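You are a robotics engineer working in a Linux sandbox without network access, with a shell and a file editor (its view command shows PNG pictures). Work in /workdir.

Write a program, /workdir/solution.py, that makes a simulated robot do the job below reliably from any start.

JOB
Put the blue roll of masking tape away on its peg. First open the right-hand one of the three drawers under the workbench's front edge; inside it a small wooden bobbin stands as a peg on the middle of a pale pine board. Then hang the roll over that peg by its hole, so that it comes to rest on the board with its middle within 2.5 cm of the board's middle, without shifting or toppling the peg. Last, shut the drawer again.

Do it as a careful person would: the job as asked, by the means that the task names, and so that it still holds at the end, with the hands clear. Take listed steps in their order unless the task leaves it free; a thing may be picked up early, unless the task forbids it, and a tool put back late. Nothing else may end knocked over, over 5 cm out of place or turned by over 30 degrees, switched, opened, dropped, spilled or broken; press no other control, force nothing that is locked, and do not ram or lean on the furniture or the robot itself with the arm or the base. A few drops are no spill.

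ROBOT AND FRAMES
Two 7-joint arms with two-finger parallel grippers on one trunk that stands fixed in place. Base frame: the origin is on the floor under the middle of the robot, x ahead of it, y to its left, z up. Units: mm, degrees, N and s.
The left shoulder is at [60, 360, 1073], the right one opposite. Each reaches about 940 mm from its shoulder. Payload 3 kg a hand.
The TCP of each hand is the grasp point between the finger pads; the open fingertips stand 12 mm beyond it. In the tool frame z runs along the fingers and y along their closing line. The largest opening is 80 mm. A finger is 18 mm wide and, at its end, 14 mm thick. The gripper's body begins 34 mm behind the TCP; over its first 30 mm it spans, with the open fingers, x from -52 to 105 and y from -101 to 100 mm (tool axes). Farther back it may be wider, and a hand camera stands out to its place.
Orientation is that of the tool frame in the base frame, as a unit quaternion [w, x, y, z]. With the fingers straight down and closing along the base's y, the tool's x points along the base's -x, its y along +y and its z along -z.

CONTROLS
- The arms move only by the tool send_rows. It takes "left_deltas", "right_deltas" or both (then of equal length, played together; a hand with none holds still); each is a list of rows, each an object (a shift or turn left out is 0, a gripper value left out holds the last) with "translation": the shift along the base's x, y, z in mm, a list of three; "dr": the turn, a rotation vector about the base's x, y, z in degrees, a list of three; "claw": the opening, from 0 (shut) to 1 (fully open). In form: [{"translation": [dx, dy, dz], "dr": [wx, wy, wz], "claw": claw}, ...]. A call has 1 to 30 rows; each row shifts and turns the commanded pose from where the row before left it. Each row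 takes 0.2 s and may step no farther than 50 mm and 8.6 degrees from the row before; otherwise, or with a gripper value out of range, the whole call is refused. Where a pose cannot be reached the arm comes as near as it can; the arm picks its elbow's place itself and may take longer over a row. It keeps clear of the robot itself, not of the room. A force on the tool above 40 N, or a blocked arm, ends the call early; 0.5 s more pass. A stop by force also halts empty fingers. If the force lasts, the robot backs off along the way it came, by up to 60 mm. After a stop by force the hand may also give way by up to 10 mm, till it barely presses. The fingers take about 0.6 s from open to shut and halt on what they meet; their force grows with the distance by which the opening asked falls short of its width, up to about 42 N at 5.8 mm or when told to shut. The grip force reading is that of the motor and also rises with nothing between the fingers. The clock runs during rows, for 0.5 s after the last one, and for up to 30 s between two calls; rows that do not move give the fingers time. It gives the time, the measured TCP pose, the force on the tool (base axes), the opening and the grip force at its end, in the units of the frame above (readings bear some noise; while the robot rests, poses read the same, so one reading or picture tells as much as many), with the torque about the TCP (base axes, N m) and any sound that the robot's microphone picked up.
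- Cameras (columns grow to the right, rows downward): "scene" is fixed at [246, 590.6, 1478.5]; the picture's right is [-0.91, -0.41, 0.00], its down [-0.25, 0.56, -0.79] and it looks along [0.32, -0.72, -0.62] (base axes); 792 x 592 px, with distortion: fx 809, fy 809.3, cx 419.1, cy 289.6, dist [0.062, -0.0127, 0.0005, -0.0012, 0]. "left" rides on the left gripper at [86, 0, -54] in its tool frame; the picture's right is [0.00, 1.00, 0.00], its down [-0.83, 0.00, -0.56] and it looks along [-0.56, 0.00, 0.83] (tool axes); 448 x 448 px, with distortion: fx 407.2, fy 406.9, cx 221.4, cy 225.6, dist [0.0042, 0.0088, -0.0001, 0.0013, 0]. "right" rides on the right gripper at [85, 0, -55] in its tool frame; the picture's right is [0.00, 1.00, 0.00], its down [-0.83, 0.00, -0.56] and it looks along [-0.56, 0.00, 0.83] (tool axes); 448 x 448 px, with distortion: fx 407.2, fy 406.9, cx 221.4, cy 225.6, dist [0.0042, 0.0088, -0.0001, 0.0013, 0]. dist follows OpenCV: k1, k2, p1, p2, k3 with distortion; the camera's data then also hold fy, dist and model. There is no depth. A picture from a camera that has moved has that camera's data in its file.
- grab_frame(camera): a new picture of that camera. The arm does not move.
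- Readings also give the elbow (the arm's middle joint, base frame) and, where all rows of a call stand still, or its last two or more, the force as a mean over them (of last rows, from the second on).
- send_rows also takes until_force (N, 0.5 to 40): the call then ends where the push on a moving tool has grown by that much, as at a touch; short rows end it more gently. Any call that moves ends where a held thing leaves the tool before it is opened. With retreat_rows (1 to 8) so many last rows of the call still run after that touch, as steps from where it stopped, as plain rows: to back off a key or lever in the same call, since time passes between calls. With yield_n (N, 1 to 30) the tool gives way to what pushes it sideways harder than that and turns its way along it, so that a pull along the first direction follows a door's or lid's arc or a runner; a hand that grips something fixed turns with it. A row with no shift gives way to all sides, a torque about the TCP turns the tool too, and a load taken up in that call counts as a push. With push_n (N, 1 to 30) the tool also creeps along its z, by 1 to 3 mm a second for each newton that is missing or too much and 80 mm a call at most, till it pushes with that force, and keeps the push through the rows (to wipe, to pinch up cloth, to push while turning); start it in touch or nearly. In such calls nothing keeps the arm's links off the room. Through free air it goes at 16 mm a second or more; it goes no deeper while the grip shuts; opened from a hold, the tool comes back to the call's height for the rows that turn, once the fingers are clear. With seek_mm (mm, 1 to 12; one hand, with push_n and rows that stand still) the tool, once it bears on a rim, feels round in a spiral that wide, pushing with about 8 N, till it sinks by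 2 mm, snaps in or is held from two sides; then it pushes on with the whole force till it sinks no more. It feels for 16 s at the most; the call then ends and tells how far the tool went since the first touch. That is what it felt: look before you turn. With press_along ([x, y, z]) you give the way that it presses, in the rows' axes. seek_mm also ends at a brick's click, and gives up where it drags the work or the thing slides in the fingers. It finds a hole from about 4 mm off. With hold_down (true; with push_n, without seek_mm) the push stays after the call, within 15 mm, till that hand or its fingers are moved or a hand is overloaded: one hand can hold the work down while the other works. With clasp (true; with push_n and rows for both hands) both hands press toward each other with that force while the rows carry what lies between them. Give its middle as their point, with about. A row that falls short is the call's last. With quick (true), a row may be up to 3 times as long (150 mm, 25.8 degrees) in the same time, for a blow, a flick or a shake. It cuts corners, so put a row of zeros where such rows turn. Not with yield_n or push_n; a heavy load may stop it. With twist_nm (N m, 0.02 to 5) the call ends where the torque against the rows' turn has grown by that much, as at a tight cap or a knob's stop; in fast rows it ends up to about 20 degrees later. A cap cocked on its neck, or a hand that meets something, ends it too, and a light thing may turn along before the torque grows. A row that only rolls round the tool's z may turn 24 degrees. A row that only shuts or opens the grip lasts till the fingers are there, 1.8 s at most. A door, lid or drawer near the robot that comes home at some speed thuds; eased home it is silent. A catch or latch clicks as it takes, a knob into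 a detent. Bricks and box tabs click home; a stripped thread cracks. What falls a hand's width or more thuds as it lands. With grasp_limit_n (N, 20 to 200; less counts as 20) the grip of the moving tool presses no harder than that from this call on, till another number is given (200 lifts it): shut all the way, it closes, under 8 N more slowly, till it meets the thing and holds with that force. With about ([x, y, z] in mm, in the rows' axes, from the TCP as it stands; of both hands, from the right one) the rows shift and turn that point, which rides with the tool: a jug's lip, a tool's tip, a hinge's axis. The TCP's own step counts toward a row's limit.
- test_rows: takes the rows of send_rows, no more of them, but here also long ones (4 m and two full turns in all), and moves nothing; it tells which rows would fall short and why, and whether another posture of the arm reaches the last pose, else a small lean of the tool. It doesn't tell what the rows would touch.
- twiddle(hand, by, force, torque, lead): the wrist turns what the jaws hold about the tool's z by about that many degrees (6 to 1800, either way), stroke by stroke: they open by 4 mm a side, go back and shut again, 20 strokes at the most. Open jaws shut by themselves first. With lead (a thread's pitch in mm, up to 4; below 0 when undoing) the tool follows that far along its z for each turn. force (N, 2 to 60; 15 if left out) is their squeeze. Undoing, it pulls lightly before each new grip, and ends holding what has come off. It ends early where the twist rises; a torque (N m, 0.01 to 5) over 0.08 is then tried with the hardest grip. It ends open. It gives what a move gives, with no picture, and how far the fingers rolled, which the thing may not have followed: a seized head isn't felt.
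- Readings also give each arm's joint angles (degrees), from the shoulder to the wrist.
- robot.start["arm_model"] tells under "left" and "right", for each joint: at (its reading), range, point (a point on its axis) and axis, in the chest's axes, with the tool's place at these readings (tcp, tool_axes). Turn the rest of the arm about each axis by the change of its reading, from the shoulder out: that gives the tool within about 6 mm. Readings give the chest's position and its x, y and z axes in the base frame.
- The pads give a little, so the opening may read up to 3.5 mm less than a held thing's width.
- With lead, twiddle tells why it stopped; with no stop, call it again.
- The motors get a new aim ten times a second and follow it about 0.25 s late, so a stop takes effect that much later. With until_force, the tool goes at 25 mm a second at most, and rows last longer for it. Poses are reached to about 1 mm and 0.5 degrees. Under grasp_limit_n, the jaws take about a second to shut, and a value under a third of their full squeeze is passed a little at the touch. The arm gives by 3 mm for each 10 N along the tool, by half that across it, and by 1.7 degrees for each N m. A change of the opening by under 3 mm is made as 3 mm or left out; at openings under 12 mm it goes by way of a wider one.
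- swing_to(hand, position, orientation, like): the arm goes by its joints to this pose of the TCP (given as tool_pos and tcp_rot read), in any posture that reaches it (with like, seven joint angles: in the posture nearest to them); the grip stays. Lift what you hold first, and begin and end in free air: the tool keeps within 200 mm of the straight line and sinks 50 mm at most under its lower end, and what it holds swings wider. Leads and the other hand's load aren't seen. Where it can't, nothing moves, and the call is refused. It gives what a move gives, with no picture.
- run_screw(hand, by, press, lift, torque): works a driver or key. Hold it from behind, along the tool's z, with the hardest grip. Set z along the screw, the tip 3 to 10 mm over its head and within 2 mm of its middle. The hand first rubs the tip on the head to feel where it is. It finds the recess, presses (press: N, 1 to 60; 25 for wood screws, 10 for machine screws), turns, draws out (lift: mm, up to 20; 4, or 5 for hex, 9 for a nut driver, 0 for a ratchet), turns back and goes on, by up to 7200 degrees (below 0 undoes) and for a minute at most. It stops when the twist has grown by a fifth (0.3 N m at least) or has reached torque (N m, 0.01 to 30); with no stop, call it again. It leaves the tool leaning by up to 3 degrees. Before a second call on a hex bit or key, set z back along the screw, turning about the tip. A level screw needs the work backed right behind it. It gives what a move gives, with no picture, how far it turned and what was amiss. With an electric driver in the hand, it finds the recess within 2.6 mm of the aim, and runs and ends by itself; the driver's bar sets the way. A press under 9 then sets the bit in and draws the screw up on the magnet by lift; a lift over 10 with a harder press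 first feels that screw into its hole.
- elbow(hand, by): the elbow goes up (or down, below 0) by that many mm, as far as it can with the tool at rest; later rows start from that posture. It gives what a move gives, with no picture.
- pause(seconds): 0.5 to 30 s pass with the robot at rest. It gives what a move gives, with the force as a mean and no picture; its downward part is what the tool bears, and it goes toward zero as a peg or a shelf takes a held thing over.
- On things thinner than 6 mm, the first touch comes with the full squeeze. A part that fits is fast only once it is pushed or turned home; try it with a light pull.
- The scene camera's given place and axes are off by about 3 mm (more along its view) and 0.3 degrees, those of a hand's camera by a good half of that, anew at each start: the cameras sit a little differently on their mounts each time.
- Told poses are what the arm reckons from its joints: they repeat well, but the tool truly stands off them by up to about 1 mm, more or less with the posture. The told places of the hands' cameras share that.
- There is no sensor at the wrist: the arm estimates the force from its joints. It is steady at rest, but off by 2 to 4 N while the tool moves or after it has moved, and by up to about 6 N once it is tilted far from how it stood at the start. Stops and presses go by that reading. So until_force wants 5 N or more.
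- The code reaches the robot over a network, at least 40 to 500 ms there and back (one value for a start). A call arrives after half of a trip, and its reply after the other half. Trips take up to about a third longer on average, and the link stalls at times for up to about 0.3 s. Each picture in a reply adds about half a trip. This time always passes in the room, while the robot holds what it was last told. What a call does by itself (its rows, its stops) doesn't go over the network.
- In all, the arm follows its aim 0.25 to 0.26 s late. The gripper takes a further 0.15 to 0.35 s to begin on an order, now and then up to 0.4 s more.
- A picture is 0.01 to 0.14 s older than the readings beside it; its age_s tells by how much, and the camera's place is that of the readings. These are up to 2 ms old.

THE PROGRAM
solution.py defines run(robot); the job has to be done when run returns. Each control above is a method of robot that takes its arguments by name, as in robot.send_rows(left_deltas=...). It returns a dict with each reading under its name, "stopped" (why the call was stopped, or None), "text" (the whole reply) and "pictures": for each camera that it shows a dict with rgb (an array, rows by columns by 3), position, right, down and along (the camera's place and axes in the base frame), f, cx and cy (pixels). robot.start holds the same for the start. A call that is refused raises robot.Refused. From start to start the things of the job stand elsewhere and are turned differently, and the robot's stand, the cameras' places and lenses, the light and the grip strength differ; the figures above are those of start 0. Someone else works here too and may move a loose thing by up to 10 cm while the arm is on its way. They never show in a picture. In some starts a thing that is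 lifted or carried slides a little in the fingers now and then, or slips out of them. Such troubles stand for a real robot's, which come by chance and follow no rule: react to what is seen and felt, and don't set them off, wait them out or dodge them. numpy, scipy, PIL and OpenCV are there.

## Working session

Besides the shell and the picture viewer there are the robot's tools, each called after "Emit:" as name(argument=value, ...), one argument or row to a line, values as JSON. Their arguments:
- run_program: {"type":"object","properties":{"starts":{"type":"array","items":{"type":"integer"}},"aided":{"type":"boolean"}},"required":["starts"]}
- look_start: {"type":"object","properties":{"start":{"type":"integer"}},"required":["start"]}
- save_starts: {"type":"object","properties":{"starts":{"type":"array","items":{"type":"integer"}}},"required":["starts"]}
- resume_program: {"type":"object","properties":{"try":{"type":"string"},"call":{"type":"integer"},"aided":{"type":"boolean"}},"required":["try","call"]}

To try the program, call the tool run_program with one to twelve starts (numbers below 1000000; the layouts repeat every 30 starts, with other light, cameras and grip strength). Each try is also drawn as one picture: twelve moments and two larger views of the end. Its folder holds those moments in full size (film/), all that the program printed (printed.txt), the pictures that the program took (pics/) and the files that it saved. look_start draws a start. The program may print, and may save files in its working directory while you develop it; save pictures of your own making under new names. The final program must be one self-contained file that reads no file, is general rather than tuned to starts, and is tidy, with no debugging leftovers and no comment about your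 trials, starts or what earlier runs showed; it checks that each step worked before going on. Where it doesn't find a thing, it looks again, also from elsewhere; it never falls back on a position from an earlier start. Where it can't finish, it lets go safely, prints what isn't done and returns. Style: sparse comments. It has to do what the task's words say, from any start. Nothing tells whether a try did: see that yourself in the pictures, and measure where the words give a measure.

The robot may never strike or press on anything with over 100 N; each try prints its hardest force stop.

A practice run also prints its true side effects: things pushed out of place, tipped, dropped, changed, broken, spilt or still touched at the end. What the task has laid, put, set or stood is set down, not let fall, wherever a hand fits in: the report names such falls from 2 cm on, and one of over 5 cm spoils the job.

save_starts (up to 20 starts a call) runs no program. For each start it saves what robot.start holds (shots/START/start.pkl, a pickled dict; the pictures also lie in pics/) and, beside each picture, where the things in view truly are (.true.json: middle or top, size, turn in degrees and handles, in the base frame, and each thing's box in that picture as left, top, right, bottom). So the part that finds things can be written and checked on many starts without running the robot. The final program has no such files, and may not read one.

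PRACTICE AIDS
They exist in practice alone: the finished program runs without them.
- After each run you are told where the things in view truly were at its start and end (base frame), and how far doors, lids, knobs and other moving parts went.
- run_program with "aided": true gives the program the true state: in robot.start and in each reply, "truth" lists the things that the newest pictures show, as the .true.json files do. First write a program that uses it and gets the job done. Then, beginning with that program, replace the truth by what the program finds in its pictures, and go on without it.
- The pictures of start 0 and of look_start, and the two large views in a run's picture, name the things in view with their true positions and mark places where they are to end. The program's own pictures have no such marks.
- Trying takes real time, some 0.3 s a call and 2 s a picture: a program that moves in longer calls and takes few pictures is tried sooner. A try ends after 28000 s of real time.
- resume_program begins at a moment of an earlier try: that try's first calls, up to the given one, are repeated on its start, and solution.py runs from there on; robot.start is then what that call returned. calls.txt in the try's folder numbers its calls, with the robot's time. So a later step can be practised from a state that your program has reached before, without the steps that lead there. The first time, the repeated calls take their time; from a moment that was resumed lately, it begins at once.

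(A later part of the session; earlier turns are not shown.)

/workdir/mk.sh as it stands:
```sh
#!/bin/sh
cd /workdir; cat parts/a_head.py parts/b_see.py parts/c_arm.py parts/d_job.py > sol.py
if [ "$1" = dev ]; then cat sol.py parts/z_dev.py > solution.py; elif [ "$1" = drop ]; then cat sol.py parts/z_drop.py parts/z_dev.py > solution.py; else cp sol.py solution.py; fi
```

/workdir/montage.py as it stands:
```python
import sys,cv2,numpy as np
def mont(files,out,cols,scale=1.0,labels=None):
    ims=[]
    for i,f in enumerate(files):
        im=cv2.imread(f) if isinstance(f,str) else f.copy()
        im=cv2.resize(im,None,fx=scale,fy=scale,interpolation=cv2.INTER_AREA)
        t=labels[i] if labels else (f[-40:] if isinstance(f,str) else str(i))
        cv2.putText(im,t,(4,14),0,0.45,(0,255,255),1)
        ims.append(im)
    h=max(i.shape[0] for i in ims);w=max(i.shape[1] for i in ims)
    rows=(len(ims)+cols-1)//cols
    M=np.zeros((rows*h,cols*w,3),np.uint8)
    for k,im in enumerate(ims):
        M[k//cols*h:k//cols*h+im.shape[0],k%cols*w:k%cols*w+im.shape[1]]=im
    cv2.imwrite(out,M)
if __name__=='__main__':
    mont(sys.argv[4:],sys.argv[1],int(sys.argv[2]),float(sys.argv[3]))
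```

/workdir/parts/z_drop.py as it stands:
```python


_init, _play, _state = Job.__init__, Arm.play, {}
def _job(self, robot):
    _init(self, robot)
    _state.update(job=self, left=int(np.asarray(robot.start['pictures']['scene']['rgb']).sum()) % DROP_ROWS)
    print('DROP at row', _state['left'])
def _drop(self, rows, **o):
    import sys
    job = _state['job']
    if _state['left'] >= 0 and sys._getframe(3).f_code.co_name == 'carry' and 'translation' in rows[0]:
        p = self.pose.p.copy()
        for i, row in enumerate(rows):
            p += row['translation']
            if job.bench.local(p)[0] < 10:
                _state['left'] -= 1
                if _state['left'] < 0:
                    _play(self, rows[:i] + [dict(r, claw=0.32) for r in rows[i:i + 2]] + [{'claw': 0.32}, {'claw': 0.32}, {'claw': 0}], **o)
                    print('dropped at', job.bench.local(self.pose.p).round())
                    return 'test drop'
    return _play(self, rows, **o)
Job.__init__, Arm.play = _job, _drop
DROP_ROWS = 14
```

```bash
cd /workdir && cat parts/a_head.py parts/c_arm.py
```

```text
"""Opens the right-hand bench drawer, hangs the blue roll on the peg in it and shuts the drawer.

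Lengths are mm and angles degrees. The bench frame has its origin in the middle of the shut
drawer's handle bar, x into the bench, y to the left and z up; the drawer frame slides with the bar.
"""
from contextlib import suppress
from functools import partial
from itertools import chain, product

import cv2
import numpy as np
from scipy.optimize import minimize
from scipy.spatial.transform import Rotation

X, Y, Z = np.eye(3)
DOWN = np.diag([-1.0, 1.0, -1.0])

# Sizes of the furniture and the things, in the bench and drawer frames.
TOP_Z, TOP_UNDER_Z, END_Y = 137.0, 76.0, -401.0
FACE_X, FACE_Y, FACE_LOW_Z, FACE_TOP_Z = 36.0, 241.5, -54.0, 70.0
INNER_X, INNER_Y, BACK_X, WALL_Z, FLOOR_Z = 58.0, 228.0, 450.0, 58.0, -46.0
POST_Y, BAR_R = 56.0, 5.0
BOARD_Z, BOARD_HALF, BLOCKS_Z = -21.0, (95.0, 65.0), -11.0
PEG_R, PEG_H = 15.0, 36.0
ROLL_R, CORE_R, HOLE_R, ROLL_H = 56.0, 41.0, 38.0, 25.0
WIDE_OPEN, HALF_OPEN = 360.0, 176.0
HIGH_Z = TOP_Z + 190

# In the tool frame: the middle of the square finger pads, and half their side.
PAD_Z, PAD_HALF = 3.0, 9.0

# In the base frame: the robot's stand, the left hand when parked, and the heights between which the top is looked for.
STAND = ([-220, -510, 0], [160, 510, 740])
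PARKED_HAND = ([290, 400, 1115], [450, 600, 1450])
TOP_HEIGHTS = 800.0, 920.0


class Trouble(Exception):
    """A step did not work."""


# Geometry

def turn(axis, degrees):
    x, y, z = axis
    cross = np.array([[0, -z, y], [z, 0, -x], [-y, x, 0]])
    a = np.radians(degrees)
    return np.eye(3) + np.sin(a) * cross + (1 - np.cos(a)) * cross @ cross


def rotvec(matrix):
    return Rotation.from_matrix(matrix).as_rotvec(degrees=True)


def rotmat(vector):
    return Rotation.from_rotvec(vector, degrees=True).as_matrix()


def norm(v):
    return np.linalg.norm(v, axis=-1)


def gap_to_box(points, radii, low, high):
    out = np.maximum(np.array(low) - points, points - np.array(high))
    return (norm(np.maximum(out, 0)) + np.minimum(out.max(axis=1), 0) - radii).min()


class Pose:
    def __init__(self, p, R=np.eye(3)):
        self.p, self.R = np.array(p, float), R

    def __call__(self, points):
        return np.asarray(points) @ self.R.T + self.p

    def __matmul__(self, other):
        return Pose(self(other.p), self.R @ other.R)

    def inverse(self):
        return Pose(-self.p @ self.R, self.R.T)

    def local(self, points):
        return (np.asarray(points) - self.p) @ self.R

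    def shifted(self, by):
        return Pose(self.p + by, self.R)

    def at_height(self, z):
        return Pose([self.p[0], self.p[1], z], self.R)

    def way_to(self, other):
        return other.p - self.p, rotvec(other.R @ self.R.T)

    def toward(self, other, part):
        shift, spin = self.way_to(other)
        return Pose(self.p + part * shift, rotmat(part * spin) @ self.R)

    def near(self, other, mm, degrees):
        shift, spin = self.way_to(other)
        return norm(shift) < mm and norm(spin) < degrees

    @property
    def yaw(self):
        return np.degrees(np.arctan2(-self.R[0, 1], self.R[1, 1]))

    @property
    def tilt(self):
        return np.degrees(np.arccos(np.clip(self.R[2, 2], -1, 1)))


def level(x, y, z, yaw):
    return Pose([x, y, z], turn(Z, yaw))


def fingers_down(x, y, z, yaw=0.0, lean=0.0):
    return Pose([x, y, z], turn(Z, yaw) @ turn(Y, -lean) @ DOWN)
# Arms

# The gripper's body, the box at its back, the camera and the wrist as spheres in the tool frame.
HAND_BALLS = np.array([[0, y, -55, 21] for y in (-83, -55, -28, 0, 28, 55, 83)]
                      + [[0, y, z, 29] for y in (-77, -38, 0, 38, 77) for z in (-72, -90)]
                      + [[-50, y, z, 3] for y in (-13, 13) for z in range(-48, -82, -4)]
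                      + [[x, y, z, 3] for x, z in ((92, -52), (106, -69)) for y in (-12, 12)]
                      + [[90, 0, -72, 18], [0, -60, -120, 35], [0, 60, -120, 35]]
                      + [[0, 0, z, 48] for z in (-120, -150, -180, -210, -245)], float)


def hand_balls(*tools):
    return np.vstack([np.c_[tool(HAND_BALLS[:, :3]), HAND_BALLS[:, 3]] for tool in tools])


class Arm:
    def __init__(self, robot, name, readings):
        self.robot, self.name, self.readings = robot, name, readings
        self.side = 1 if name == "left" else -1
        model = robot.start["arm_model"][name]
        chest = np.array(robot.start["chest position"])
        self.zero = np.array(model["at"])
        self.low, self.high = np.array(model["range"]).T
        self.points = np.array(model["point"]) + chest
        self.axes = np.array(model["axis"]) / norm(model["axis"])[:, None]
        self.tool = Pose(model["tcp"] + chest, rotmat(rotvec(np.array(model["tool_axes"]).T)))

    def reading(self, what):
        return np.array(self.readings[f"{self.name}_{what}"], float)

    @property
    def pose(self):
        return Pose(self.reading("tool_pos"), Rotation.from_quat(np.roll(self.reading("tcp_rot"), -1)).as_matrix())

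    @property
    def joints(self):
        return self.reading("joint angles")

    @property
    def force(self):
        return self.reading("contact_force")

    @property
    def width(self):
        return float(self.reading("grip_width"))

    def forward(self, q):
        R, t = np.eye(3), np.zeros(3)
        points, axes = [], []
        for point, axis, angle in zip(self.points, self.axes, q - self.zero):
            points.append(R @ point + t)
            axes.append(R @ axis)
            R = R @ turn(axis, angle)
            t = points[-1] - R @ point
        return Pose(t, R) @ self.tool, np.array(points), np.array(axes)

    def solve(self, goal, q, rounds=40):
        """The joint angles near q that put the tool at goal, or None."""
        for _ in range(rounds):
            tool, points, axes = self.forward(q)
            shift, spin = tool.way_to(goal)
            miss = np.r_[shift / 300, np.radians(spin)]
            if np.abs(miss).max() < 2e-3:
                return q
            J = np.r_[np.cross(axes, tool.p - points).T / 300, axes.T]
            step = np.degrees(J.T @ np.linalg.solve(J @ J.T + 1e-3 * np.eye(6), miss))
            q = np.clip(q + step * min(1, 25 / np.abs(step).max()), self.low, self.high)
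        return None

    def postures(self, goal):
        """Some elbow-up postures that reach goal."""
        wrist = goal([0, 0, -207]) - self.points[0]
        if norm(wrist) > 806:
            return []
        bearing = -self.side * np.degrees(np.arctan2(wrist[1], wrist[0]))
        found = []
        for swivel in (0, -25, 25):
            q = np.array([bearing - swivel, 20, swivel, 110, 0, 50, 0])
            for joint in (4, 5, 4, 5, 6):
                tool, _, axes = self.forward(q)
                column = 0 if joint == 6 else 2
                have, want = np.cross(axes[joint], [tool.R[:, column], goal.R[:, column]])
                q[joint] += np.degrees(np.arctan2(np.cross(have, want) @ axes[joint], have @ want))
            middle = (self.low + self.high) / 2
            q = self.solve(goal, np.clip((q - middle + 180) % 360 - 180 + middle, self.low, self.high))
            if q is not None:
                found.append(q)
        return found

    def follow(self, q, poses):
        """The postures passed on straight moves from q through poses, or None."""
        passed = [q]
        for goal in poses:
            start = self.forward(q)[0]
            shift, spin = start.way_to(goal)
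            n = int(max(norm(shift) / 50, norm(spin) / 12)) + 1
            for part in np.arange(1, n + 1) / n:
                q = self.solve(start.toward(goal, part), q, 12)
                if q is None or np.abs(q - passed[-1]).max() > 40:
                    return None
                passed.append(q)
        return passed[1:]

    def balls(self, q):
        tool, points, axes = self.forward(q)
        elbow, wrist = points[3], points[5]
        links = [elbow, wrist, wrist - 75 * self.side * axes[5], (elbow + 2 * wrist) / 3, (2 * elbow + wrist) / 3]
        return np.r_[hand_balls(tool), np.c_[links, [95, 58, 56, 65, 75]]]

    def slack(self, postures):
        """Degrees left to the nearest joint limit, the stretched elbow or the straight wrist."""
        q = np.array(postures)
        return min((q - self.low).min(), (self.high - q).min(), q[:, 3].min() - 28, np.abs(q[:, 5]).min() + 8)

    def call(self, control, **arguments):
        try:
            reply = getattr(self.robot, control)(**arguments)
        except self.robot.Refused as refusal:
            raise Trouble(f"the {self.name} arm refused a move ({refusal})") from refusal
        self.readings.update(reply)
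        return reply["stopped"] and reply["stopped"].split(";")[0]

    def play(self, rows, **options):
        for i in range(0, len(rows), 30):
            stopped = self.call("send_rows", **{f"{self.name}_deltas": rows[i:i + 30]}, **options)
            if stopped:
                return stopped
        return None

    def try_move(self, *poses, step=35.0, **options):
        """Goes straight through poses; returns why it was stopped, if it was."""
        rows, start = [], self.pose
        for goal in poses:
            shift, spin = start.way_to(goal)
            n = int(max(norm(shift) / step, norm(spin) / 7)) + 1
            rows += [{"translation": (shift / n).tolist(), "dr": (spin / n).tolist()}] * n
            start = goal
        return self.play(rows, **options)

    def move(self, *poses, **options):
        stopped = self.try_move(*poses, **options)
        if not stopped and norm(self.pose.p - poses[-1].p) > 15:
            stopped = "fell short"
        if stopped:
            raise Trouble(f"the {self.name} arm did not get through ({stopped})")

    def swing(self, q):
        goal = self.forward(q)[0]
        quaternion = np.roll(Rotation.from_matrix(goal.R).as_quat(), 1)
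        stopped = self.call("swing_to", hand=self.name, position=goal.p.tolist(),
                            orientation=quaternion.tolist(), like=q.tolist())
        if stopped:
            raise Trouble(f"the {self.name} arm did not get through ({stopped})")

    def jaws(self, *widths):
        self.play([{"claw": float(np.clip(w / 80, 0, 1))} for w in widths])

    def ease(self):
        """Gives way to the force on the tool."""
        if norm(self.force) > 7:
            self.try_move(self.pose @ Pose(self.force @ self.pose.R * [0.15, 0.15, 0.3]))

    def close(self, *widths):
        """Shuts the jaws by stages, giving way to what they meet."""
        for width in widths:
            self.ease()
            self.jaws(width)

    def look(self):
        return View(self.robot.grab_frame(camera=self.name)["pictures"][self.name], self.pose, self.width)
```

```bash
cd /workdir && cat parts/b_see.py
```

```text
# Pictures

class View:
    def __init__(self, picture, tool=None, width=0.0):
        self.eye = Pose(picture["position"], np.array([picture[k] for k in ("right", "down", "along")], float).T)
        self.focus = np.array([picture["f"], picture.get("fy", picture["f"])])
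        self.middle = np.array([picture["cx"], picture["cy"]])
        self.dist = np.array(picture.get("dist", np.zeros(5)), float)
        self.tones = np.log(cv2.GaussianBlur(np.asarray(picture["rgb"], np.float32), (0, 0), 0.7) + 10)
        self.slopes = {}
        self.free = np.ones(self.tones.shape[:2], np.uint8)
        if tool is not None:
            for side in (-1, 1):
                finger = product((-12, 12), (side * (width / 2 - 3), side * (width / 2 + 30)), (-35, 15))
                self.paint(self.free, tool(list(finger)), 0)
        red, green, blue = np.moveaxis(self.tones, -1, 0)
        self.blue = np.uint8((blue - red > 0.25) & (blue - green > 0.12))
        sheen = cv2.dilate(self.blue, np.ones((61, 61), np.uint8)) & (blue > red)
        self.telling = self.blue | (self.free > sheen)

    def project(self, points):
        local = self.eye.local(points)
        depth = np.maximum(local[..., 2], 1.0)
        x, y = local[..., 0] / depth, local[..., 1] / depth
        k1, k2, p1, p2, k3 = self.dist
        r2 = x * x + y * y
        bend = r2 * (k1 + r2 * (k2 + r2 * k3))
        warp = np.stack([x * bend + 2 * p1 * x * y + p2 * (r2 + 2 * x * x),
                         y * bend + 2 * p2 * x * y + p1 * (r2 + 2 * y * y)], -1)
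        return (np.stack([x, y], -1) + warp * (r2 < 1)[..., None]) * self.focus + self.middle

    def at_height(self, pixels, z):
        lens = np.array([[self.focus[0], 0, self.middle[0]], [0, self.focus[1], self.middle[1]], [0, 0, 1]])
        flat = cv2.undistortPoints(np.array(pixels, float).reshape(-1, 1, 2), lens, self.dist)[:, 0]
        rays = np.c_[flat, np.ones(len(flat))] @ self.eye.R.T
        return self.eye.p + rays * ((z - self.eye.p[2]) / rays[:, 2:])

    def paint(self, canvas, points, value):
        pixels = np.clip(self.project(points), -4000, 4000)
        cv2.fillConvexPoly(canvas, cv2.convexHull(np.round(pixels * 8).astype(np.int32)), value, shift=3)

    def shows(self, pixels):
        size = np.array(self.free.shape[::-1])
        at = np.clip(pixels, 0, size - 1).astype(int)
        return (pixels > 3).all(-1) & (pixels < size - 4).all(-1) & (self.free[at[..., 1], at[..., 0]] > 0)

    def trace(self, edges, pose, solids=(), shifts=np.zeros(3)):
        """Pixels, normals and weights of a model's edges; what the solids hide has no weight."""
        points = pose(edges[:, :3] + shifts[..., None, :])
        along = edges[:, 3:6] @ pose.R.T
        across = np.cross(along, points - self.eye.p)
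        points = points + across / norm(across)[..., None] * edges[:, 6:]
        pixels = self.project(points)
        stride = self.project(points + along / 10) - pixels
        length = norm(stride) + 1e-9
        seen = self.shows(pixels)
        for low, high in solids:
            local = pose.local(points)
            sight = pose.local(self.eye.p) - local + 1e-9
            a, b = (np.add(low, 1) - local) / sight, (np.add(high, -1) - local) / sight
            seen &= np.maximum(np.minimum(a, b).max(-1), 0) > np.maximum(a, b).min(-1)
        return pixels, stride[..., ::-1] * [1, -1] / length[..., None], seen * np.minimum(2.5 * length, 1)

    def contrast(self, pixels, normals, blur):
        """How steeply the colour changes across, and not along, edges at these pixels."""
        if blur not in self.slopes:
            red, green, blue = np.moveaxis(cv2.GaussianBlur(self.tones, (0, 0), blur), -1, 0)
            layers = np.dstack([(red + green + blue) / 3, red - blue]) * np.hypot(blur, 1.2)
            self.slopes[blur] = np.dstack(np.gradient(layers, axis=(1, 0))).astype(np.float32)
        slopes = cv2.remap(self.slopes[blur], np.clip(pixels, -9, 9999).astype(np.float32), None, cv2.INTER_LINEAR)
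        du, dv, nu, nv = slopes[..., :2], slopes[..., 2:], normals[..., :1], normals[..., 1:]
        return np.maximum(norm(du * nu + dv * nv) - 1.5 * norm(du * nv - dv * nu), 0)


# Edge models: each row holds a point, the step to the next, and an offset sideways to the line of sight.

def line(a, b, spacing=10.0, offset=0.0):
    n = int(norm(np.subtract(b, a)) / spacing) + 1
    return np.c_[np.linspace(a, b, n), np.tile(np.subtract(b, a) / n, (n, 1)), np.full(n, offset)]


def rod(a, b):
    return np.r_[line(a, b, 4, BAR_R), line(a, b, 4, -BAR_R)]


def circle(radius, z, n=48):
    a = np.linspace(0, 2 * np.pi, n, endpoint=False)
    spokes = np.c_[np.cos(a), np.sin(a), 0 * a]
    return np.c_[radius * spokes + z * Z, np.cross(Z, spokes) * 2 * np.pi * radius / n, 0 * a]


def rectangle(x, y):
    corners = [[x, y, 0], [x, -y, 0], [-x, -y, 0], [-x, y, 0], [x, y, 0]]
    return np.vstack([line(a, b, 6) for a, b in zip(corners, corners[1:])])


TOP = ([0, END_Y, TOP_UNDER_Z], [900, 4000, TOP_Z])
OVER_TOP = ([-30, END_Y, TOP_Z - 30], [600, 800, TOP_Z + 80])
OVER_FLOOR = ([-320, -INNER_Y, FLOOR_Z - 15], [70, INNER_Y, TOP_UNDER_Z])
FACE = ([FACE_X, -FACE_Y, FACE_LOW_Z], [FACE_X + 14, FACE_Y, FACE_TOP_Z])
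HANDLE = np.vstack([rod([1, -42, 0], [1, 42, 0])] + [rod([13, y, 0], [FACE_X - 3, y, 0]) for y in (-POST_Y, POST_Y)])
RIGHT_END = np.vstack([line([0, END_Y, TOP_Z], end, 6) for end in ([300, END_Y, TOP_Z], [0, END_Y, TOP_UNDER_Z])]
                      + [line([40, y, FACE_TOP_Z], [40, y, -600]) for y in (-350, -263)])
FRONT = np.vstack([line([0, END_Y, z], [0, 1000, z]) for z in (TOP_Z, TOP_UNDER_Z)]
                  + [line([FACE_X, -FACE_Y, FACE_LOW_Z], [FACE_X, 740, FACE_LOW_Z])]
                  + [line([FACE_X, y, FACE_LOW_Z], [FACE_X, y, FACE_TOP_Z], 6) for y in (-FACE_Y, FACE_Y, 262)])
BENCH = np.r_[HANDLE, RIGHT_END, FRONT]
RIM = np.vstack([line([x, -INNER_Y, z], [x, INNER_Y, z]) for x, z in ((FACE_X, FACE_TOP_Z), (INNER_X, WALL_Z))]
                + [line([INNER_X, side * y, WALL_Z], [BACK_X, side * y, WALL_Z])
                   for side in (-1, 1) for y in (INNER_Y, INNER_Y + 8)])
DRAWER = np.r_[HANDLE, RIM]
BOARD = rectangle(*BOARD_HALF)
PEG = np.r_[circle(PEG_R, PEG_H), circle(PEG_R, 0)[10:39]]
DRUM = np.r_[circle(ROLL_R, ROLL_H / 2), circle(ROLL_R, -ROLL_H / 2)][:, :3]
CORE = circle(CORE_R, ROLL_H / 2)[:, :3]


def grid(xs, ys):
    return np.array(list(product(xs, ys, [0.0])))


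def scan(views, edges, pose, shifts, blur, solids=()):
    """The score of the best of these shifts, and the pose shifted by it."""
    scores = 0
    for view in views:
        pixels, normals, weights = view.trace(edges, pose, solids, shifts)
        contrast = view.contrast(pixels, normals, blur)
        scores = scores + (weights * (contrast / (contrast + 0.05) - 0.2)).sum(-1)
    return scores.max(), pose @ Pose(shifts[scores.argmax()])


def nearest_edges(view, edges, pose, solids, reach):
    steps = np.arange(-reach, reach + 0.1, 0.25)[:, None]
    pixels, normals, weights = view.trace(edges, pose, solids)
    contrast = view.contrast(pixels + steps[..., None] * normals, normals, 1.0)
    peaks = contrast * (contrast > np.roll(contrast, 1, 0)) * (contrast >= np.roll(contrast, -1, 0))
    peaks[[0, -1]] = 0
    quality = peaks / (peaks + 0.02)
    best = (quality * np.exp(-0.5 * (steps / reach) ** 2)).argmax(0)
    return pixels + steps[best] * normals, normals, weights, quality[best, range(len(best))]


def snap(views, edges, pose, loose, reaches, solids=()):
    """Fits pose to the nearest edges; its x, y, z and yaw may give by about loose.

    Also gives, for each edge sample, how much of it was in view and how much was matched.
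    """
    def misses(change):
        pixels = np.array([view.trace(edges, pose @ level(*change))[0] for view in views])
        return ((pixels - targets) * normals).sum(-1)

    best, stiffness = np.zeros(4), np.diag(np.power(loose, -2.0))
    for reach in reaches:
        found = [nearest_edges(view, edges, pose @ level(*best), solids, reach) for view in views]
        targets, normals, weights, quality = map(np.array, zip(*found))
        for _ in range(3):
            miss = misses(best)
            slope = np.stack([misses(best + step / 10) - miss for step in np.eye(4)], -1).reshape(-1, 4) * 10
            pull = slope.T * (weights * quality ** 2 / (1 + (3 * miss / reach) ** 2)).ravel() / 10
            best = best - np.linalg.solve(pull @ slope + stiffness, pull @ miss.ravel() + stiffness @ best)
    matched = weights * (quality > 0.4) * (np.abs(misses(best)) < 2.5)
    return pose @ level(*best), weights.sum(0), matched.sum(0)


def convincing(seen, matched, least):
    return matched.sum() > max(least, 0.55 * seen.sum())


def long_lines(view):
    grey = np.clip((cv2.GaussianBlur(view.tones, (0, 0), 1.2) - 2.3) * 78, 0, 255).astype(np.uint8)
    outline = cv2.Canny(grey, 12, 30, L2gradient=True) * view.free
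    for _ in range(6):
        lines = cv2.HoughLines(outline, 1.5, np.pi / 720, 70)
        if lines is None:
            return
        rho, theta = lines.reshape(-1, 2)[0]
        pixels = np.argwhere(outline)[:, ::-1]
        pixels = pixels[np.abs(pixels @ [np.cos(theta), np.sin(theta)] - rho) < 2.5]
        outline[pixels[:, 1], pixels[:, 0]] = 0
        yield pixels.mean(0) + np.outer([-50, 50], np.linalg.eigh(np.cov(pixels.T))[1][:, 1])


def fit_bench(views, guess):
    """A score and the bench frame near guess; no frame unless the handle and the right end both show."""
    pose, seen, matched = snap(views, BENCH, guess, (30, 30, 30, 5), (10, 6, 4, 4), [TOP])
    parts = np.s_[:len(HANDLE)], np.s_[len(HANDLE):-len(FRONT)]
    sure = all(convincing(seen[part], matched[part], 25) for part in parts)
    return (matched - 0.35 * seen).sum(), pose if sure else None


def find_bench(views):
    """Tries each long line as the top's front edge and slides the bench along it."""
    fronts = []
    for view in views:
        for ends in long_lines(view):
            low, high = (view.at_height(ends, z) - TOP_Z * Z for z in TOP_HEIGHTS)
            dx, dy, _ = low[1] - low[0]
            frame = level(0, 0, 0, np.degrees(np.arctan(-dx / (dy + 1e-9))))
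            shifts = np.linspace(frame.local(low[0]), frame.local(high[0]), 40)
            shifts[:, 1] = frame.local(view.eye.p)[1] - 250
            fronts.append(scan(views, FRONT, frame, shifts, 2.0))
    fits = [(0, None)]
    for _, pose in sorted(fronts, key=lambda front: -front[0])[:5]:
        pose = pose @ Pose(Y * (pose.local(np.zeros(3))[1] - 1000))
        fits.append(fit_bench(views, scan(views, BENCH, pose, grid([0], range(0, 2000, 4)), 2.5, [TOP])[1]))
    return max(fits, key=lambda fit: fit[0])[1]


def find_opening(view, bench):
    def solids(opening):
        return [FACE, np.add(TOP, X * opening)]

    sideways = grid([0], (-4, 0, 4))
    opening = max(range(-10, 370, 2),
                  key=lambda o: scan([view], DRAWER, bench @ Pose(-X * o), sideways, 1.5, solids(o))[0])
    pose, seen, matched = snap([view], DRAWER, bench @ Pose(-X * opening), (10, 5, 2, 0.5), (5, 3, 3), solids(opening))
    if convincing(seen, matched, 40) and convincing(seen[:len(HANDLE)], matched[:len(HANDLE)], 30):
        return -bench.local(pose.p)[0]
    return None


def find_board(view, drawer):
    """The middle of the board's top."""
    places = grid(range(140, 400, 3), range(-165, 166, 3))
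    _, pose = scan([view], np.r_[BOARD, PEG[::3]], drawer @ Pose(Z * BOARD_Z), places, 2.5)
    pose, seen, matched = snap([view], BOARD, pose, (10, 10, 3, 5), (8, 4, 4))
    return pose if convincing(seen, matched, 50) else None


def find_peg(view, board):
    """The middle of the upright peg's foot."""
    _, pose = scan([view], PEG, board, grid(range(-30, 31), range(-30, 31)), 1.5)
    pose, seen, matched = snap([view], PEG, pose, (5, 5, 0.1, 0.1), (3, 3))
    return pose if convincing(seen, matched, 15) else None


def overlap(view, roll):
    """How well a roll at this pose accounts for the blue round it, from 0 to 1."""
    shape = np.zeros_like(view.free)
    view.paint(shape, roll(DRUM), 1)
    height = roll.local(view.eye.p)[2]
    if abs(height) > ROLL_H / 2:
        view.paint(shape, roll(CORE * np.sign(height)), 0)
    shape &= view.telling
    x, y, w, h = cv2.boundingRect(shape)
    near = np.s_[max(y - h // 2, 0):y + h + h // 2, max(x - w // 2, 0):x + w + w // 2]
    return np.count_nonzero(shape & view.blue) / (np.count_nonzero((shape | view.blue)[near]) + 60)


def fit_roll(views, guess, loose):
    """The overlap and the roll's pose near guess; x, y, z and the two tilts may give by about loose."""
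    spread = np.diag(loose)[np.nonzero(loose)]

    def posed(v):
        change = v @ spread
        return guess @ Pose(change[:3], turn(Y, change[4]) @ turn(X, change[3]))

    def match(v):
        return np.mean([overlap(view, posed(v)) for view in views])

    best = np.zeros(len(spread))
    for size in (1.0, -0.5, 0.3, -0.15):
        options = {"initial_simplex": np.r_[[best], best + size * np.eye(len(best))], "xatol": 0.01, "fatol": 2e-4}
        best = minimize(lambda v: 0.002 * v @ v - match(v), best, method="Nelder-Mead", options=options).x
    return match(best), posed(best)


def find_roll(views, bench, least=0.75):
    """The roll's middle, with z along its axis and out of the face that a hand can get at."""
    _, _, stats, middles = cv2.connectedComponentsWithStats(views[0].blue)
    areas = stats[1:, cv2.CC_STAT_AREA]
    blobs = middles[1:][np.argsort(-areas)[:min(3, np.count_nonzero(areas > 500))]]
    heights = bench.p[2] + ROLL_H / 2 + np.array([TOP_Z, BLOCKS_Z, BOARD_Z, FLOOR_Z])
    guesses = [(z, np.eye(3)) for z in heights]
    guesses += [(heights[1], turn(axis, tilt)) for axis in (Y, X) for tilt in (30, -30, 90, -60, 60)]
    best, roll = least, None
    for (z, tilt), blob in product(guesses, blobs):
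        _, rough = fit_roll(views, Pose(views[0].at_height(blob, z)[0], bench.R @ tilt), (30, 30, 0, 0, 0))
        match, fit = fit_roll(views, rough, (20, 20, 20, 15, 15))
        if match > best and any(gap_to_box(bench.local([fit.p]), 0, *room) < 0 for room in (OVER_TOP, OVER_FLOOR)):
            best, roll = match, fit
        if best > 0.95:
            break
    if not roll:
        return None
    z = heights[np.abs(heights - roll.p[2]).argmin()]
    if len(views) == 1 and roll.tilt < 5 and abs(z - roll.p[2]) < max(8, norm(roll.p - views[0].eye.p) / 22):
        return Pose(views[0].at_height(views[0].project(roll.p), z)[0], bench.R)
    axis = roll.R @ Z * np.sign(roll.R @ Z @ bench.R @ (2 * Z - X))
    return Pose(roll.p, Rotation.from_quat(np.r_[np.cross(Z, axis), 1 + axis[2]]).as_matrix() @ bench.R)


def find_held_roll(view, guess):
    fits = [(0.75, None)]
    for sunk, tilt in ((0, 0), (12, 0), (0, -30), (0, 30), (0, -60), (0, 60)):
        match, roll = fit_roll([view], guess @ Pose(-Z * sunk, turn(Y, tilt)), (5, 4, 6, 4, 10))
        fits.append((match - norm(guess.way_to(roll)).sum() / 1000, roll))
        if fits[-1][0] > 0.95:
            break
    return max(fits, key=lambda fit: fit[0])[1]
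```

```bash
cd /workdir && ls runs | grep -E "start(29|59|149|179|209)$"; cat endpics.py; ls runs/031_start211; for s in 206 210 208; do echo == $s; grep -n -i -E "stop|short|thud|slip|left the" runs/031_start$s/calls.txt | cut -c1-220; done
```

```text
005_start29
013_start59
014_start59
015_start59
016_start59
020_start149
031_start209
import glob,sys,cv2
from montage import mont
ims=[];lab=[]
for r in sorted(glob.glob(sys.argv[1])):
    P=sorted(glob.glob(r+'/pics/*.png'));ims.append(cv2.imread(P[-2]));lab.append(r.split('_')[-1])
mont(ims,'v/a.png',4,0.7,lab)
calls.txt
film
film.png
pics
printed.txt
solution.py
== 206
== 210
== 208
```

View /workdir/runs/031_start209/film.png

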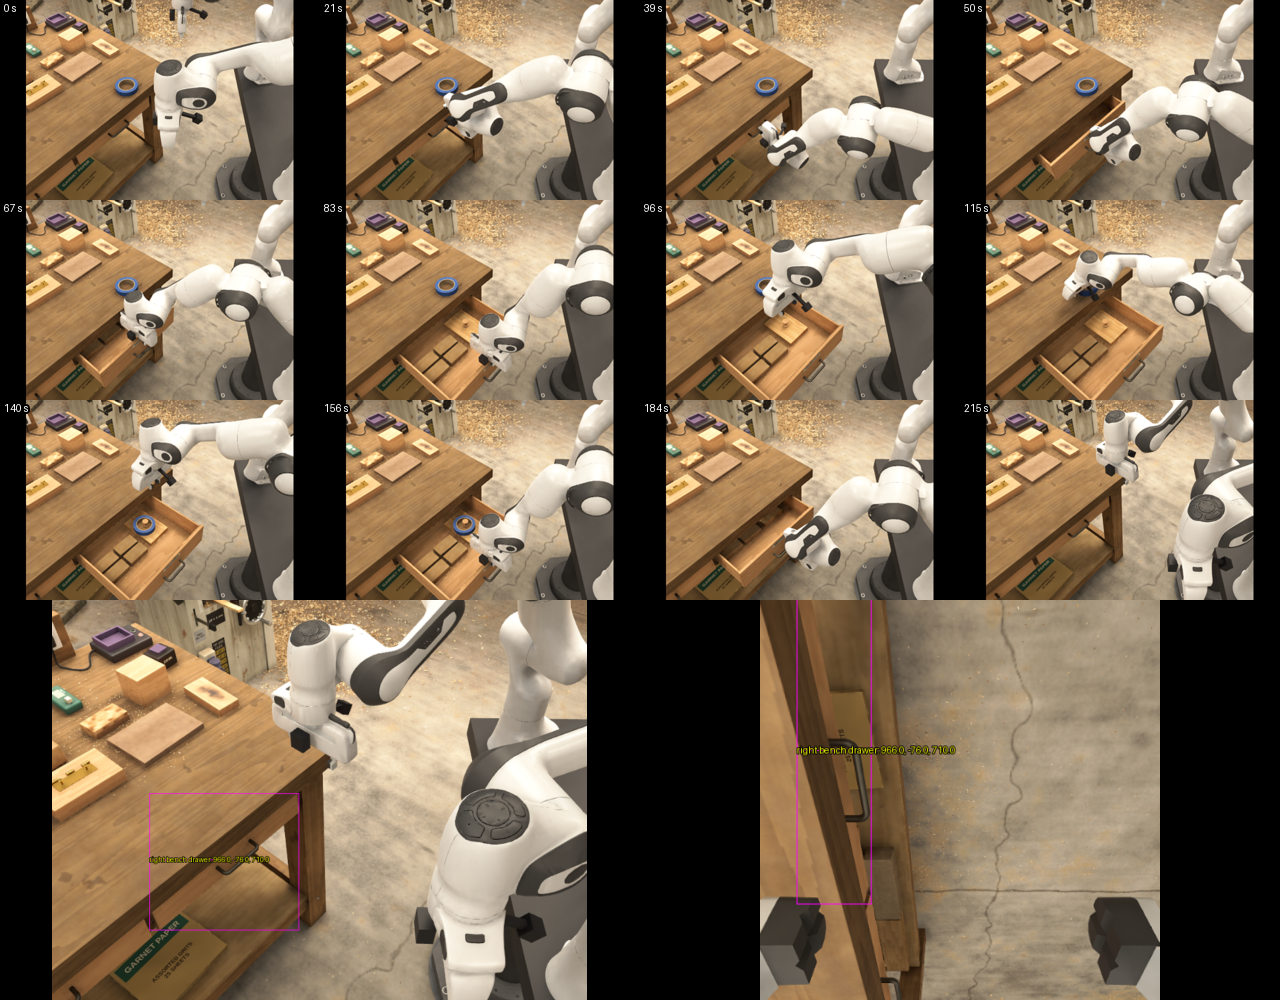

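```bash
cd /workdir && ls runs/031_start209/pics runs/031_start209/film; head -5 runs/031_start209/calls.txt | cut -c1-200; python3 - <<'E'
import glob,cv2
from montage import mont
P=sorted(glob.glob('runs/031_start209/pics/*.png'))
mont([cv2.resize(cv2.imread(p),(448,448)) for p in P],'v/a.png',5,0.6,[p.split('/')[-1] for p in P])
E
```

```text
runs/031_start209/film:
00_0s.png
01_21s.png
02_39s.png
03_50s.png
04_67s.png
05_83s.png
06_96s.png
07_115s.png
08_140s.png
09_156s.png
10_184s.png
11_215s.png

runs/031_start209/pics:
000_left.json
000_left.png
000_right.json
000_right.png
000_scene.json
000_scene.png
003_left.json
003_left.png
004_right.json
004_right.png
009_left.json
009_left.png
065_left.json
065_left.png
069_left.json
069_left.png
070_scene.json
070_scene.png
073_left.json
073_left.png
077_left.json
077_left.png
083_left.json
083_left.png
085_left.json
085_left.png
089_left.json
089_left.png
091_left.json
091_left.png
093_left.json
093_left.png
096_left.json
096_left.png
098_left.json
098_left.png
108_left.json
108_left.png
149_right.json
149_right.png
1 2.6 s send_rows
2 4.2 s send_rows
3 4.4 s grab_frame
4 4.6 s grab_frame
5 8.8 s swing_to
```

View /workdir/v/a.png

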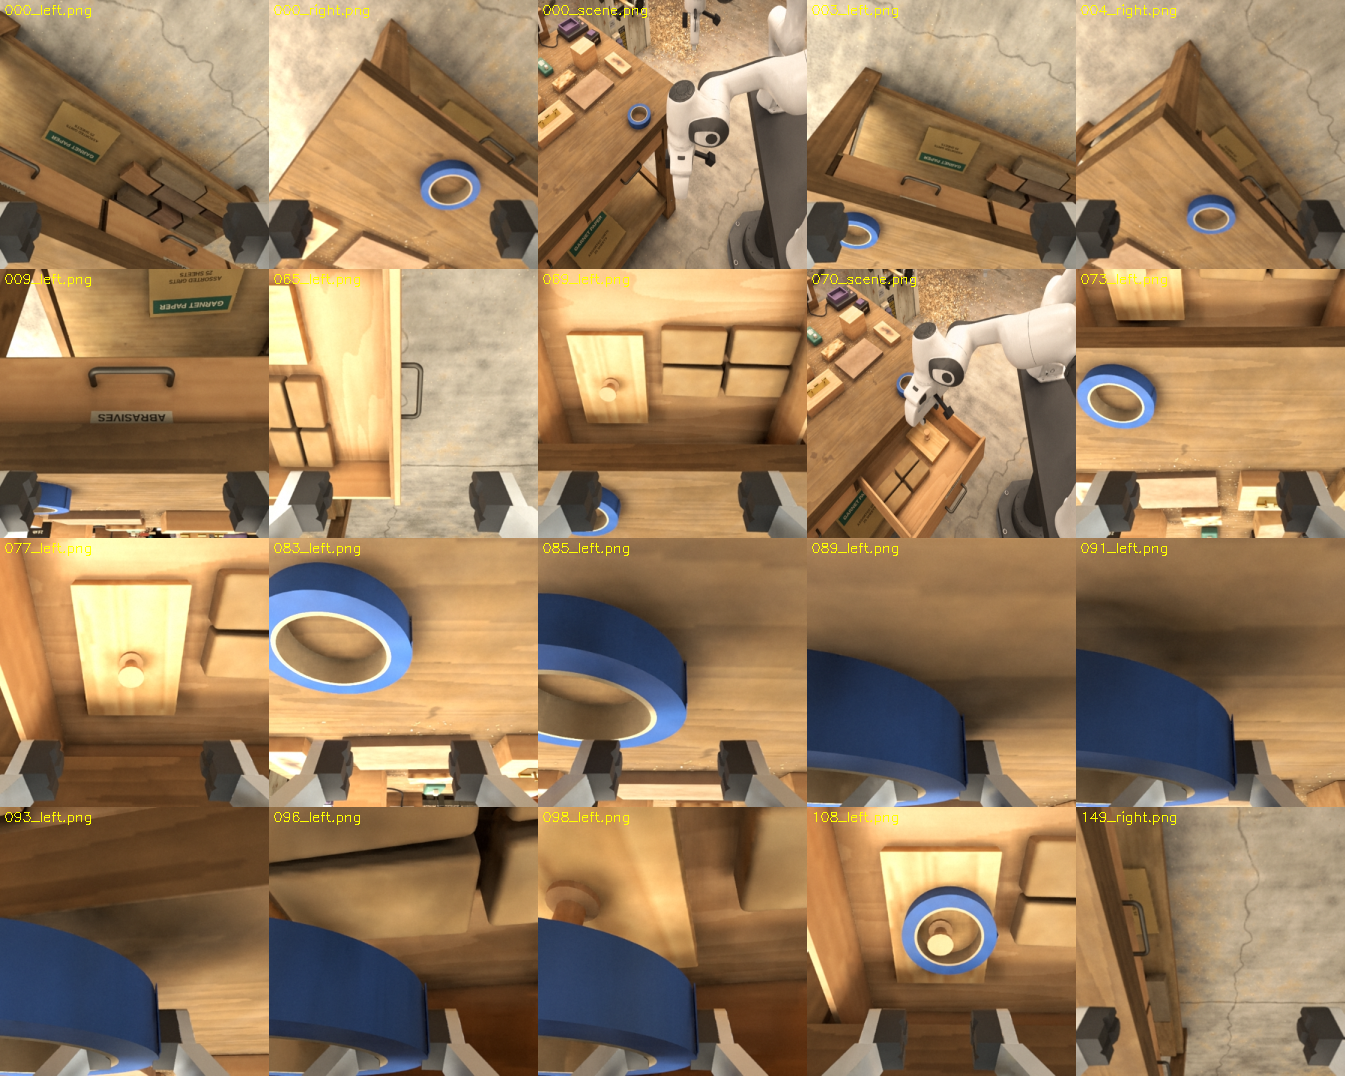

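```bash
cd /workdir && python3 - <<'E'
import glob,cv2
from montage import mont
for s,o in ((206,'b'),(210,'c')):
    P=sorted(glob.glob(f'runs/031_start{s}/pics/*.png'))[7:]
    mont([cv2.resize(cv2.imread(p),(448,448)) for p in P],f'v/{o}.png',7,0.45,[p.split('/')[-1] for p in P])
E
python3 endpics.py 'runs/031*'
```

```text
(no output)
```

View /workdir/v/a.png

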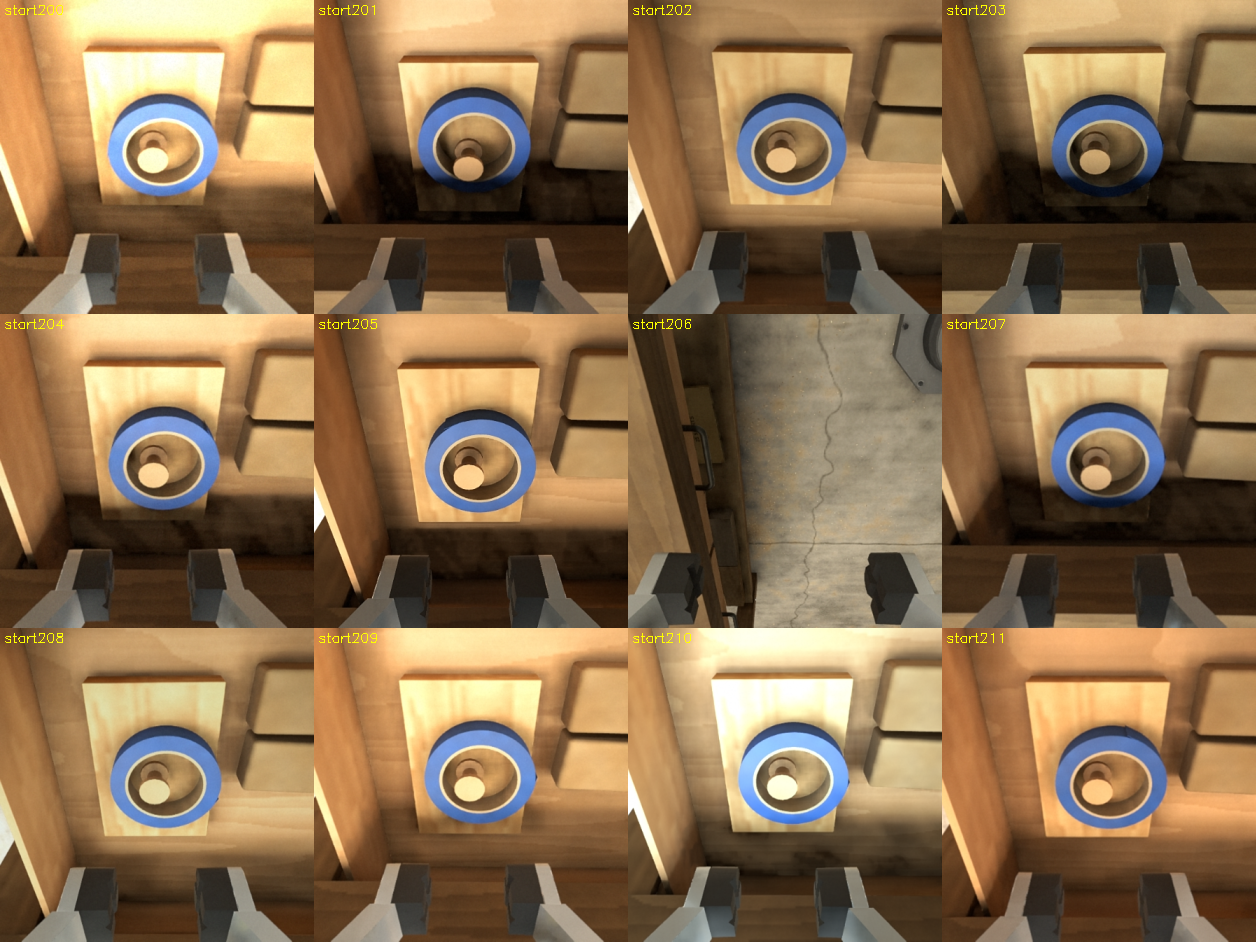

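View /workdir/v/b.png

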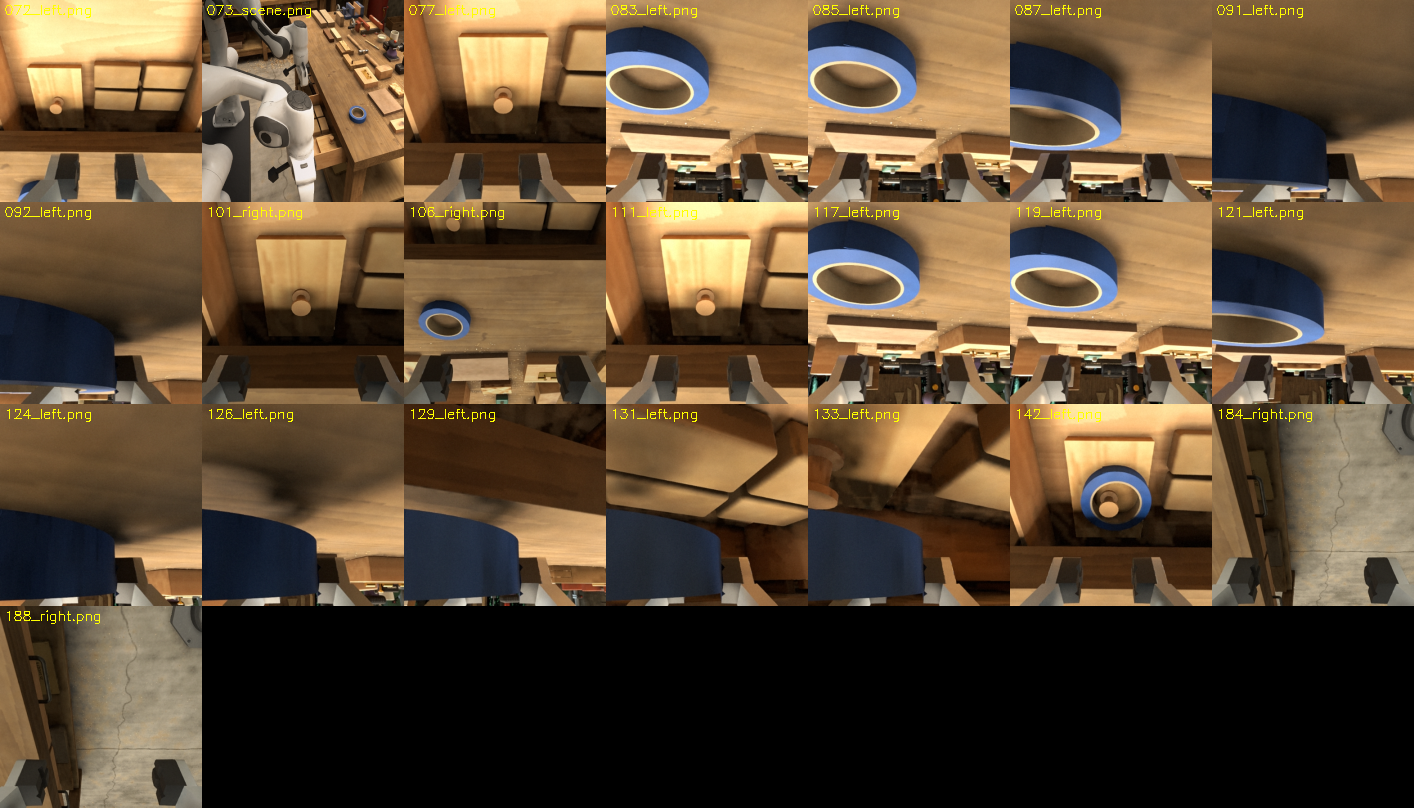

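View /workdir/v/c.png

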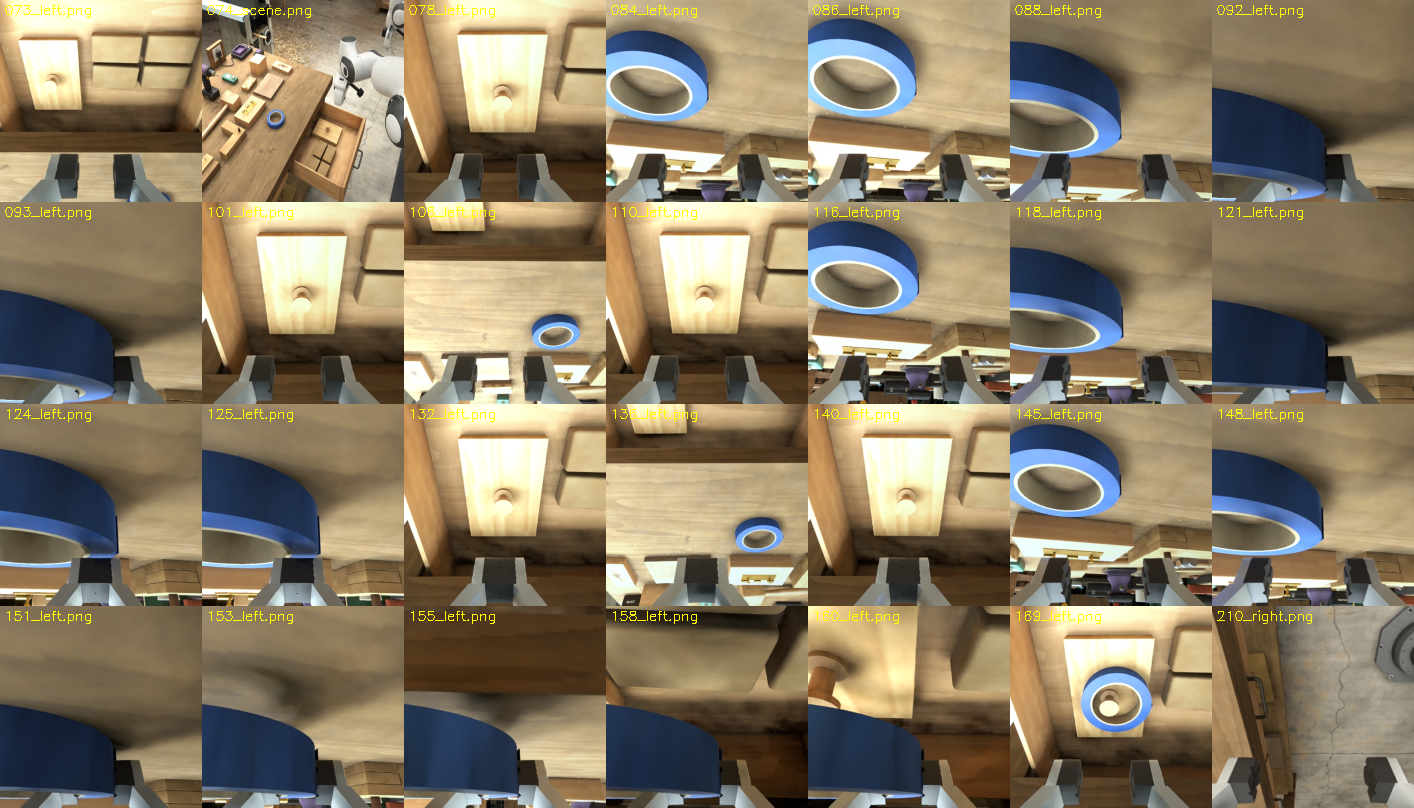

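```bash
cd /workdir && cp solution.py final_v3.py && ./mk.sh dev && cat parts/z_dev.py
```

```text
_run = run
def run(robot):
    import pickle, sys, time
    np.set_printoptions(precision=1, suppress=True, linewidth=200)
    out = open('moves.txt', 'w'); log = []; T = {t['name']: t for t in robot.start.get('truth') or []}; R = dict(robot.start)
    def stack():
        f, names = sys._getframe(2), []
        while f and f.f_code.co_name != 'run':
            names.append(f.f_code.co_name); f = f.f_back
        return [n for n in names if n not in ('play', '_drop', 'try_move', 'move', 'look', 'look_from', 'look_around', '<genexpr>', 'swing')]
    call = Arm.call
    def logged(self, control, **a):
        s = call(self, control, **a); R.update(self.readings)
        print(self.readings['clock'], self.name, '<'.join(stack()[:2]), self.pose.p, 'F', self.force, 'w', self.width, 'q', self.joints.round(), s or '', *[l for l in self.readings['text'].split('\n') if not l.startswith(('left', 'right', 'chest', 'clock'))], file=out)
        return s
    Arm.call = logged
    class Proxy:
        def __getattr__(self, k): return getattr(robot, k)
        def grab_frame(self, camera):
            r = robot.grab_frame(camera=camera)
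            T.update({t['name']: t for t in r.get('truth') or []})
            log.append((stack()[0], camera, r['pictures'][camera], dict(T), {k: v for k, v in R.items() if k not in ('pictures', 'truth')}))
            print('   picture', len(log) - 1, log[-1][0], camera, 'tape', T.get('masking tape', {}).get('centre'), T.get('masking tape', {}).get('tilt'), 'drawer', T.get('right bench drawer', {}).get('now'), 'peg', T.get('beech bobbin', {}).get('centre'), file=out)
            return r
    def show(x):
        if isinstance(x, Pose): return '%s yaw %.1f tilt %.1f' % (x.p, x.yaw, x.tilt)
        if isinstance(x, tuple): return ' '.join(map(show, x))
        if isinstance(x, Arm): return x.name
        if isinstance(x, list): return show(x[-1])
        return str(x)[:60]
    def wrap(f):
        def g(*a, **k):
            t = time.process_time(); r = 'FAILED'
            try:
                r = f(*a, **k); return r
            finally: print('  ', f.__name__, show(r), '(%.1f s)' % (time.process_time() - t), file=out)
        return g
    for n in ('find_bench', 'find_opening', 'find_board', 'find_peg', 'find_roll', 'find_held_roll'): globals()[n] = wrap(globals()[n])
    for n in ('plan_pick', 'plan_carry', 'check_hold'): setattr(Job, n, wrap(getattr(Job, n)))
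    try:
        _run(Proxy())
    finally:
        out.close()
        pickle.dump(log, open('log.pkl', 'wb'))
```

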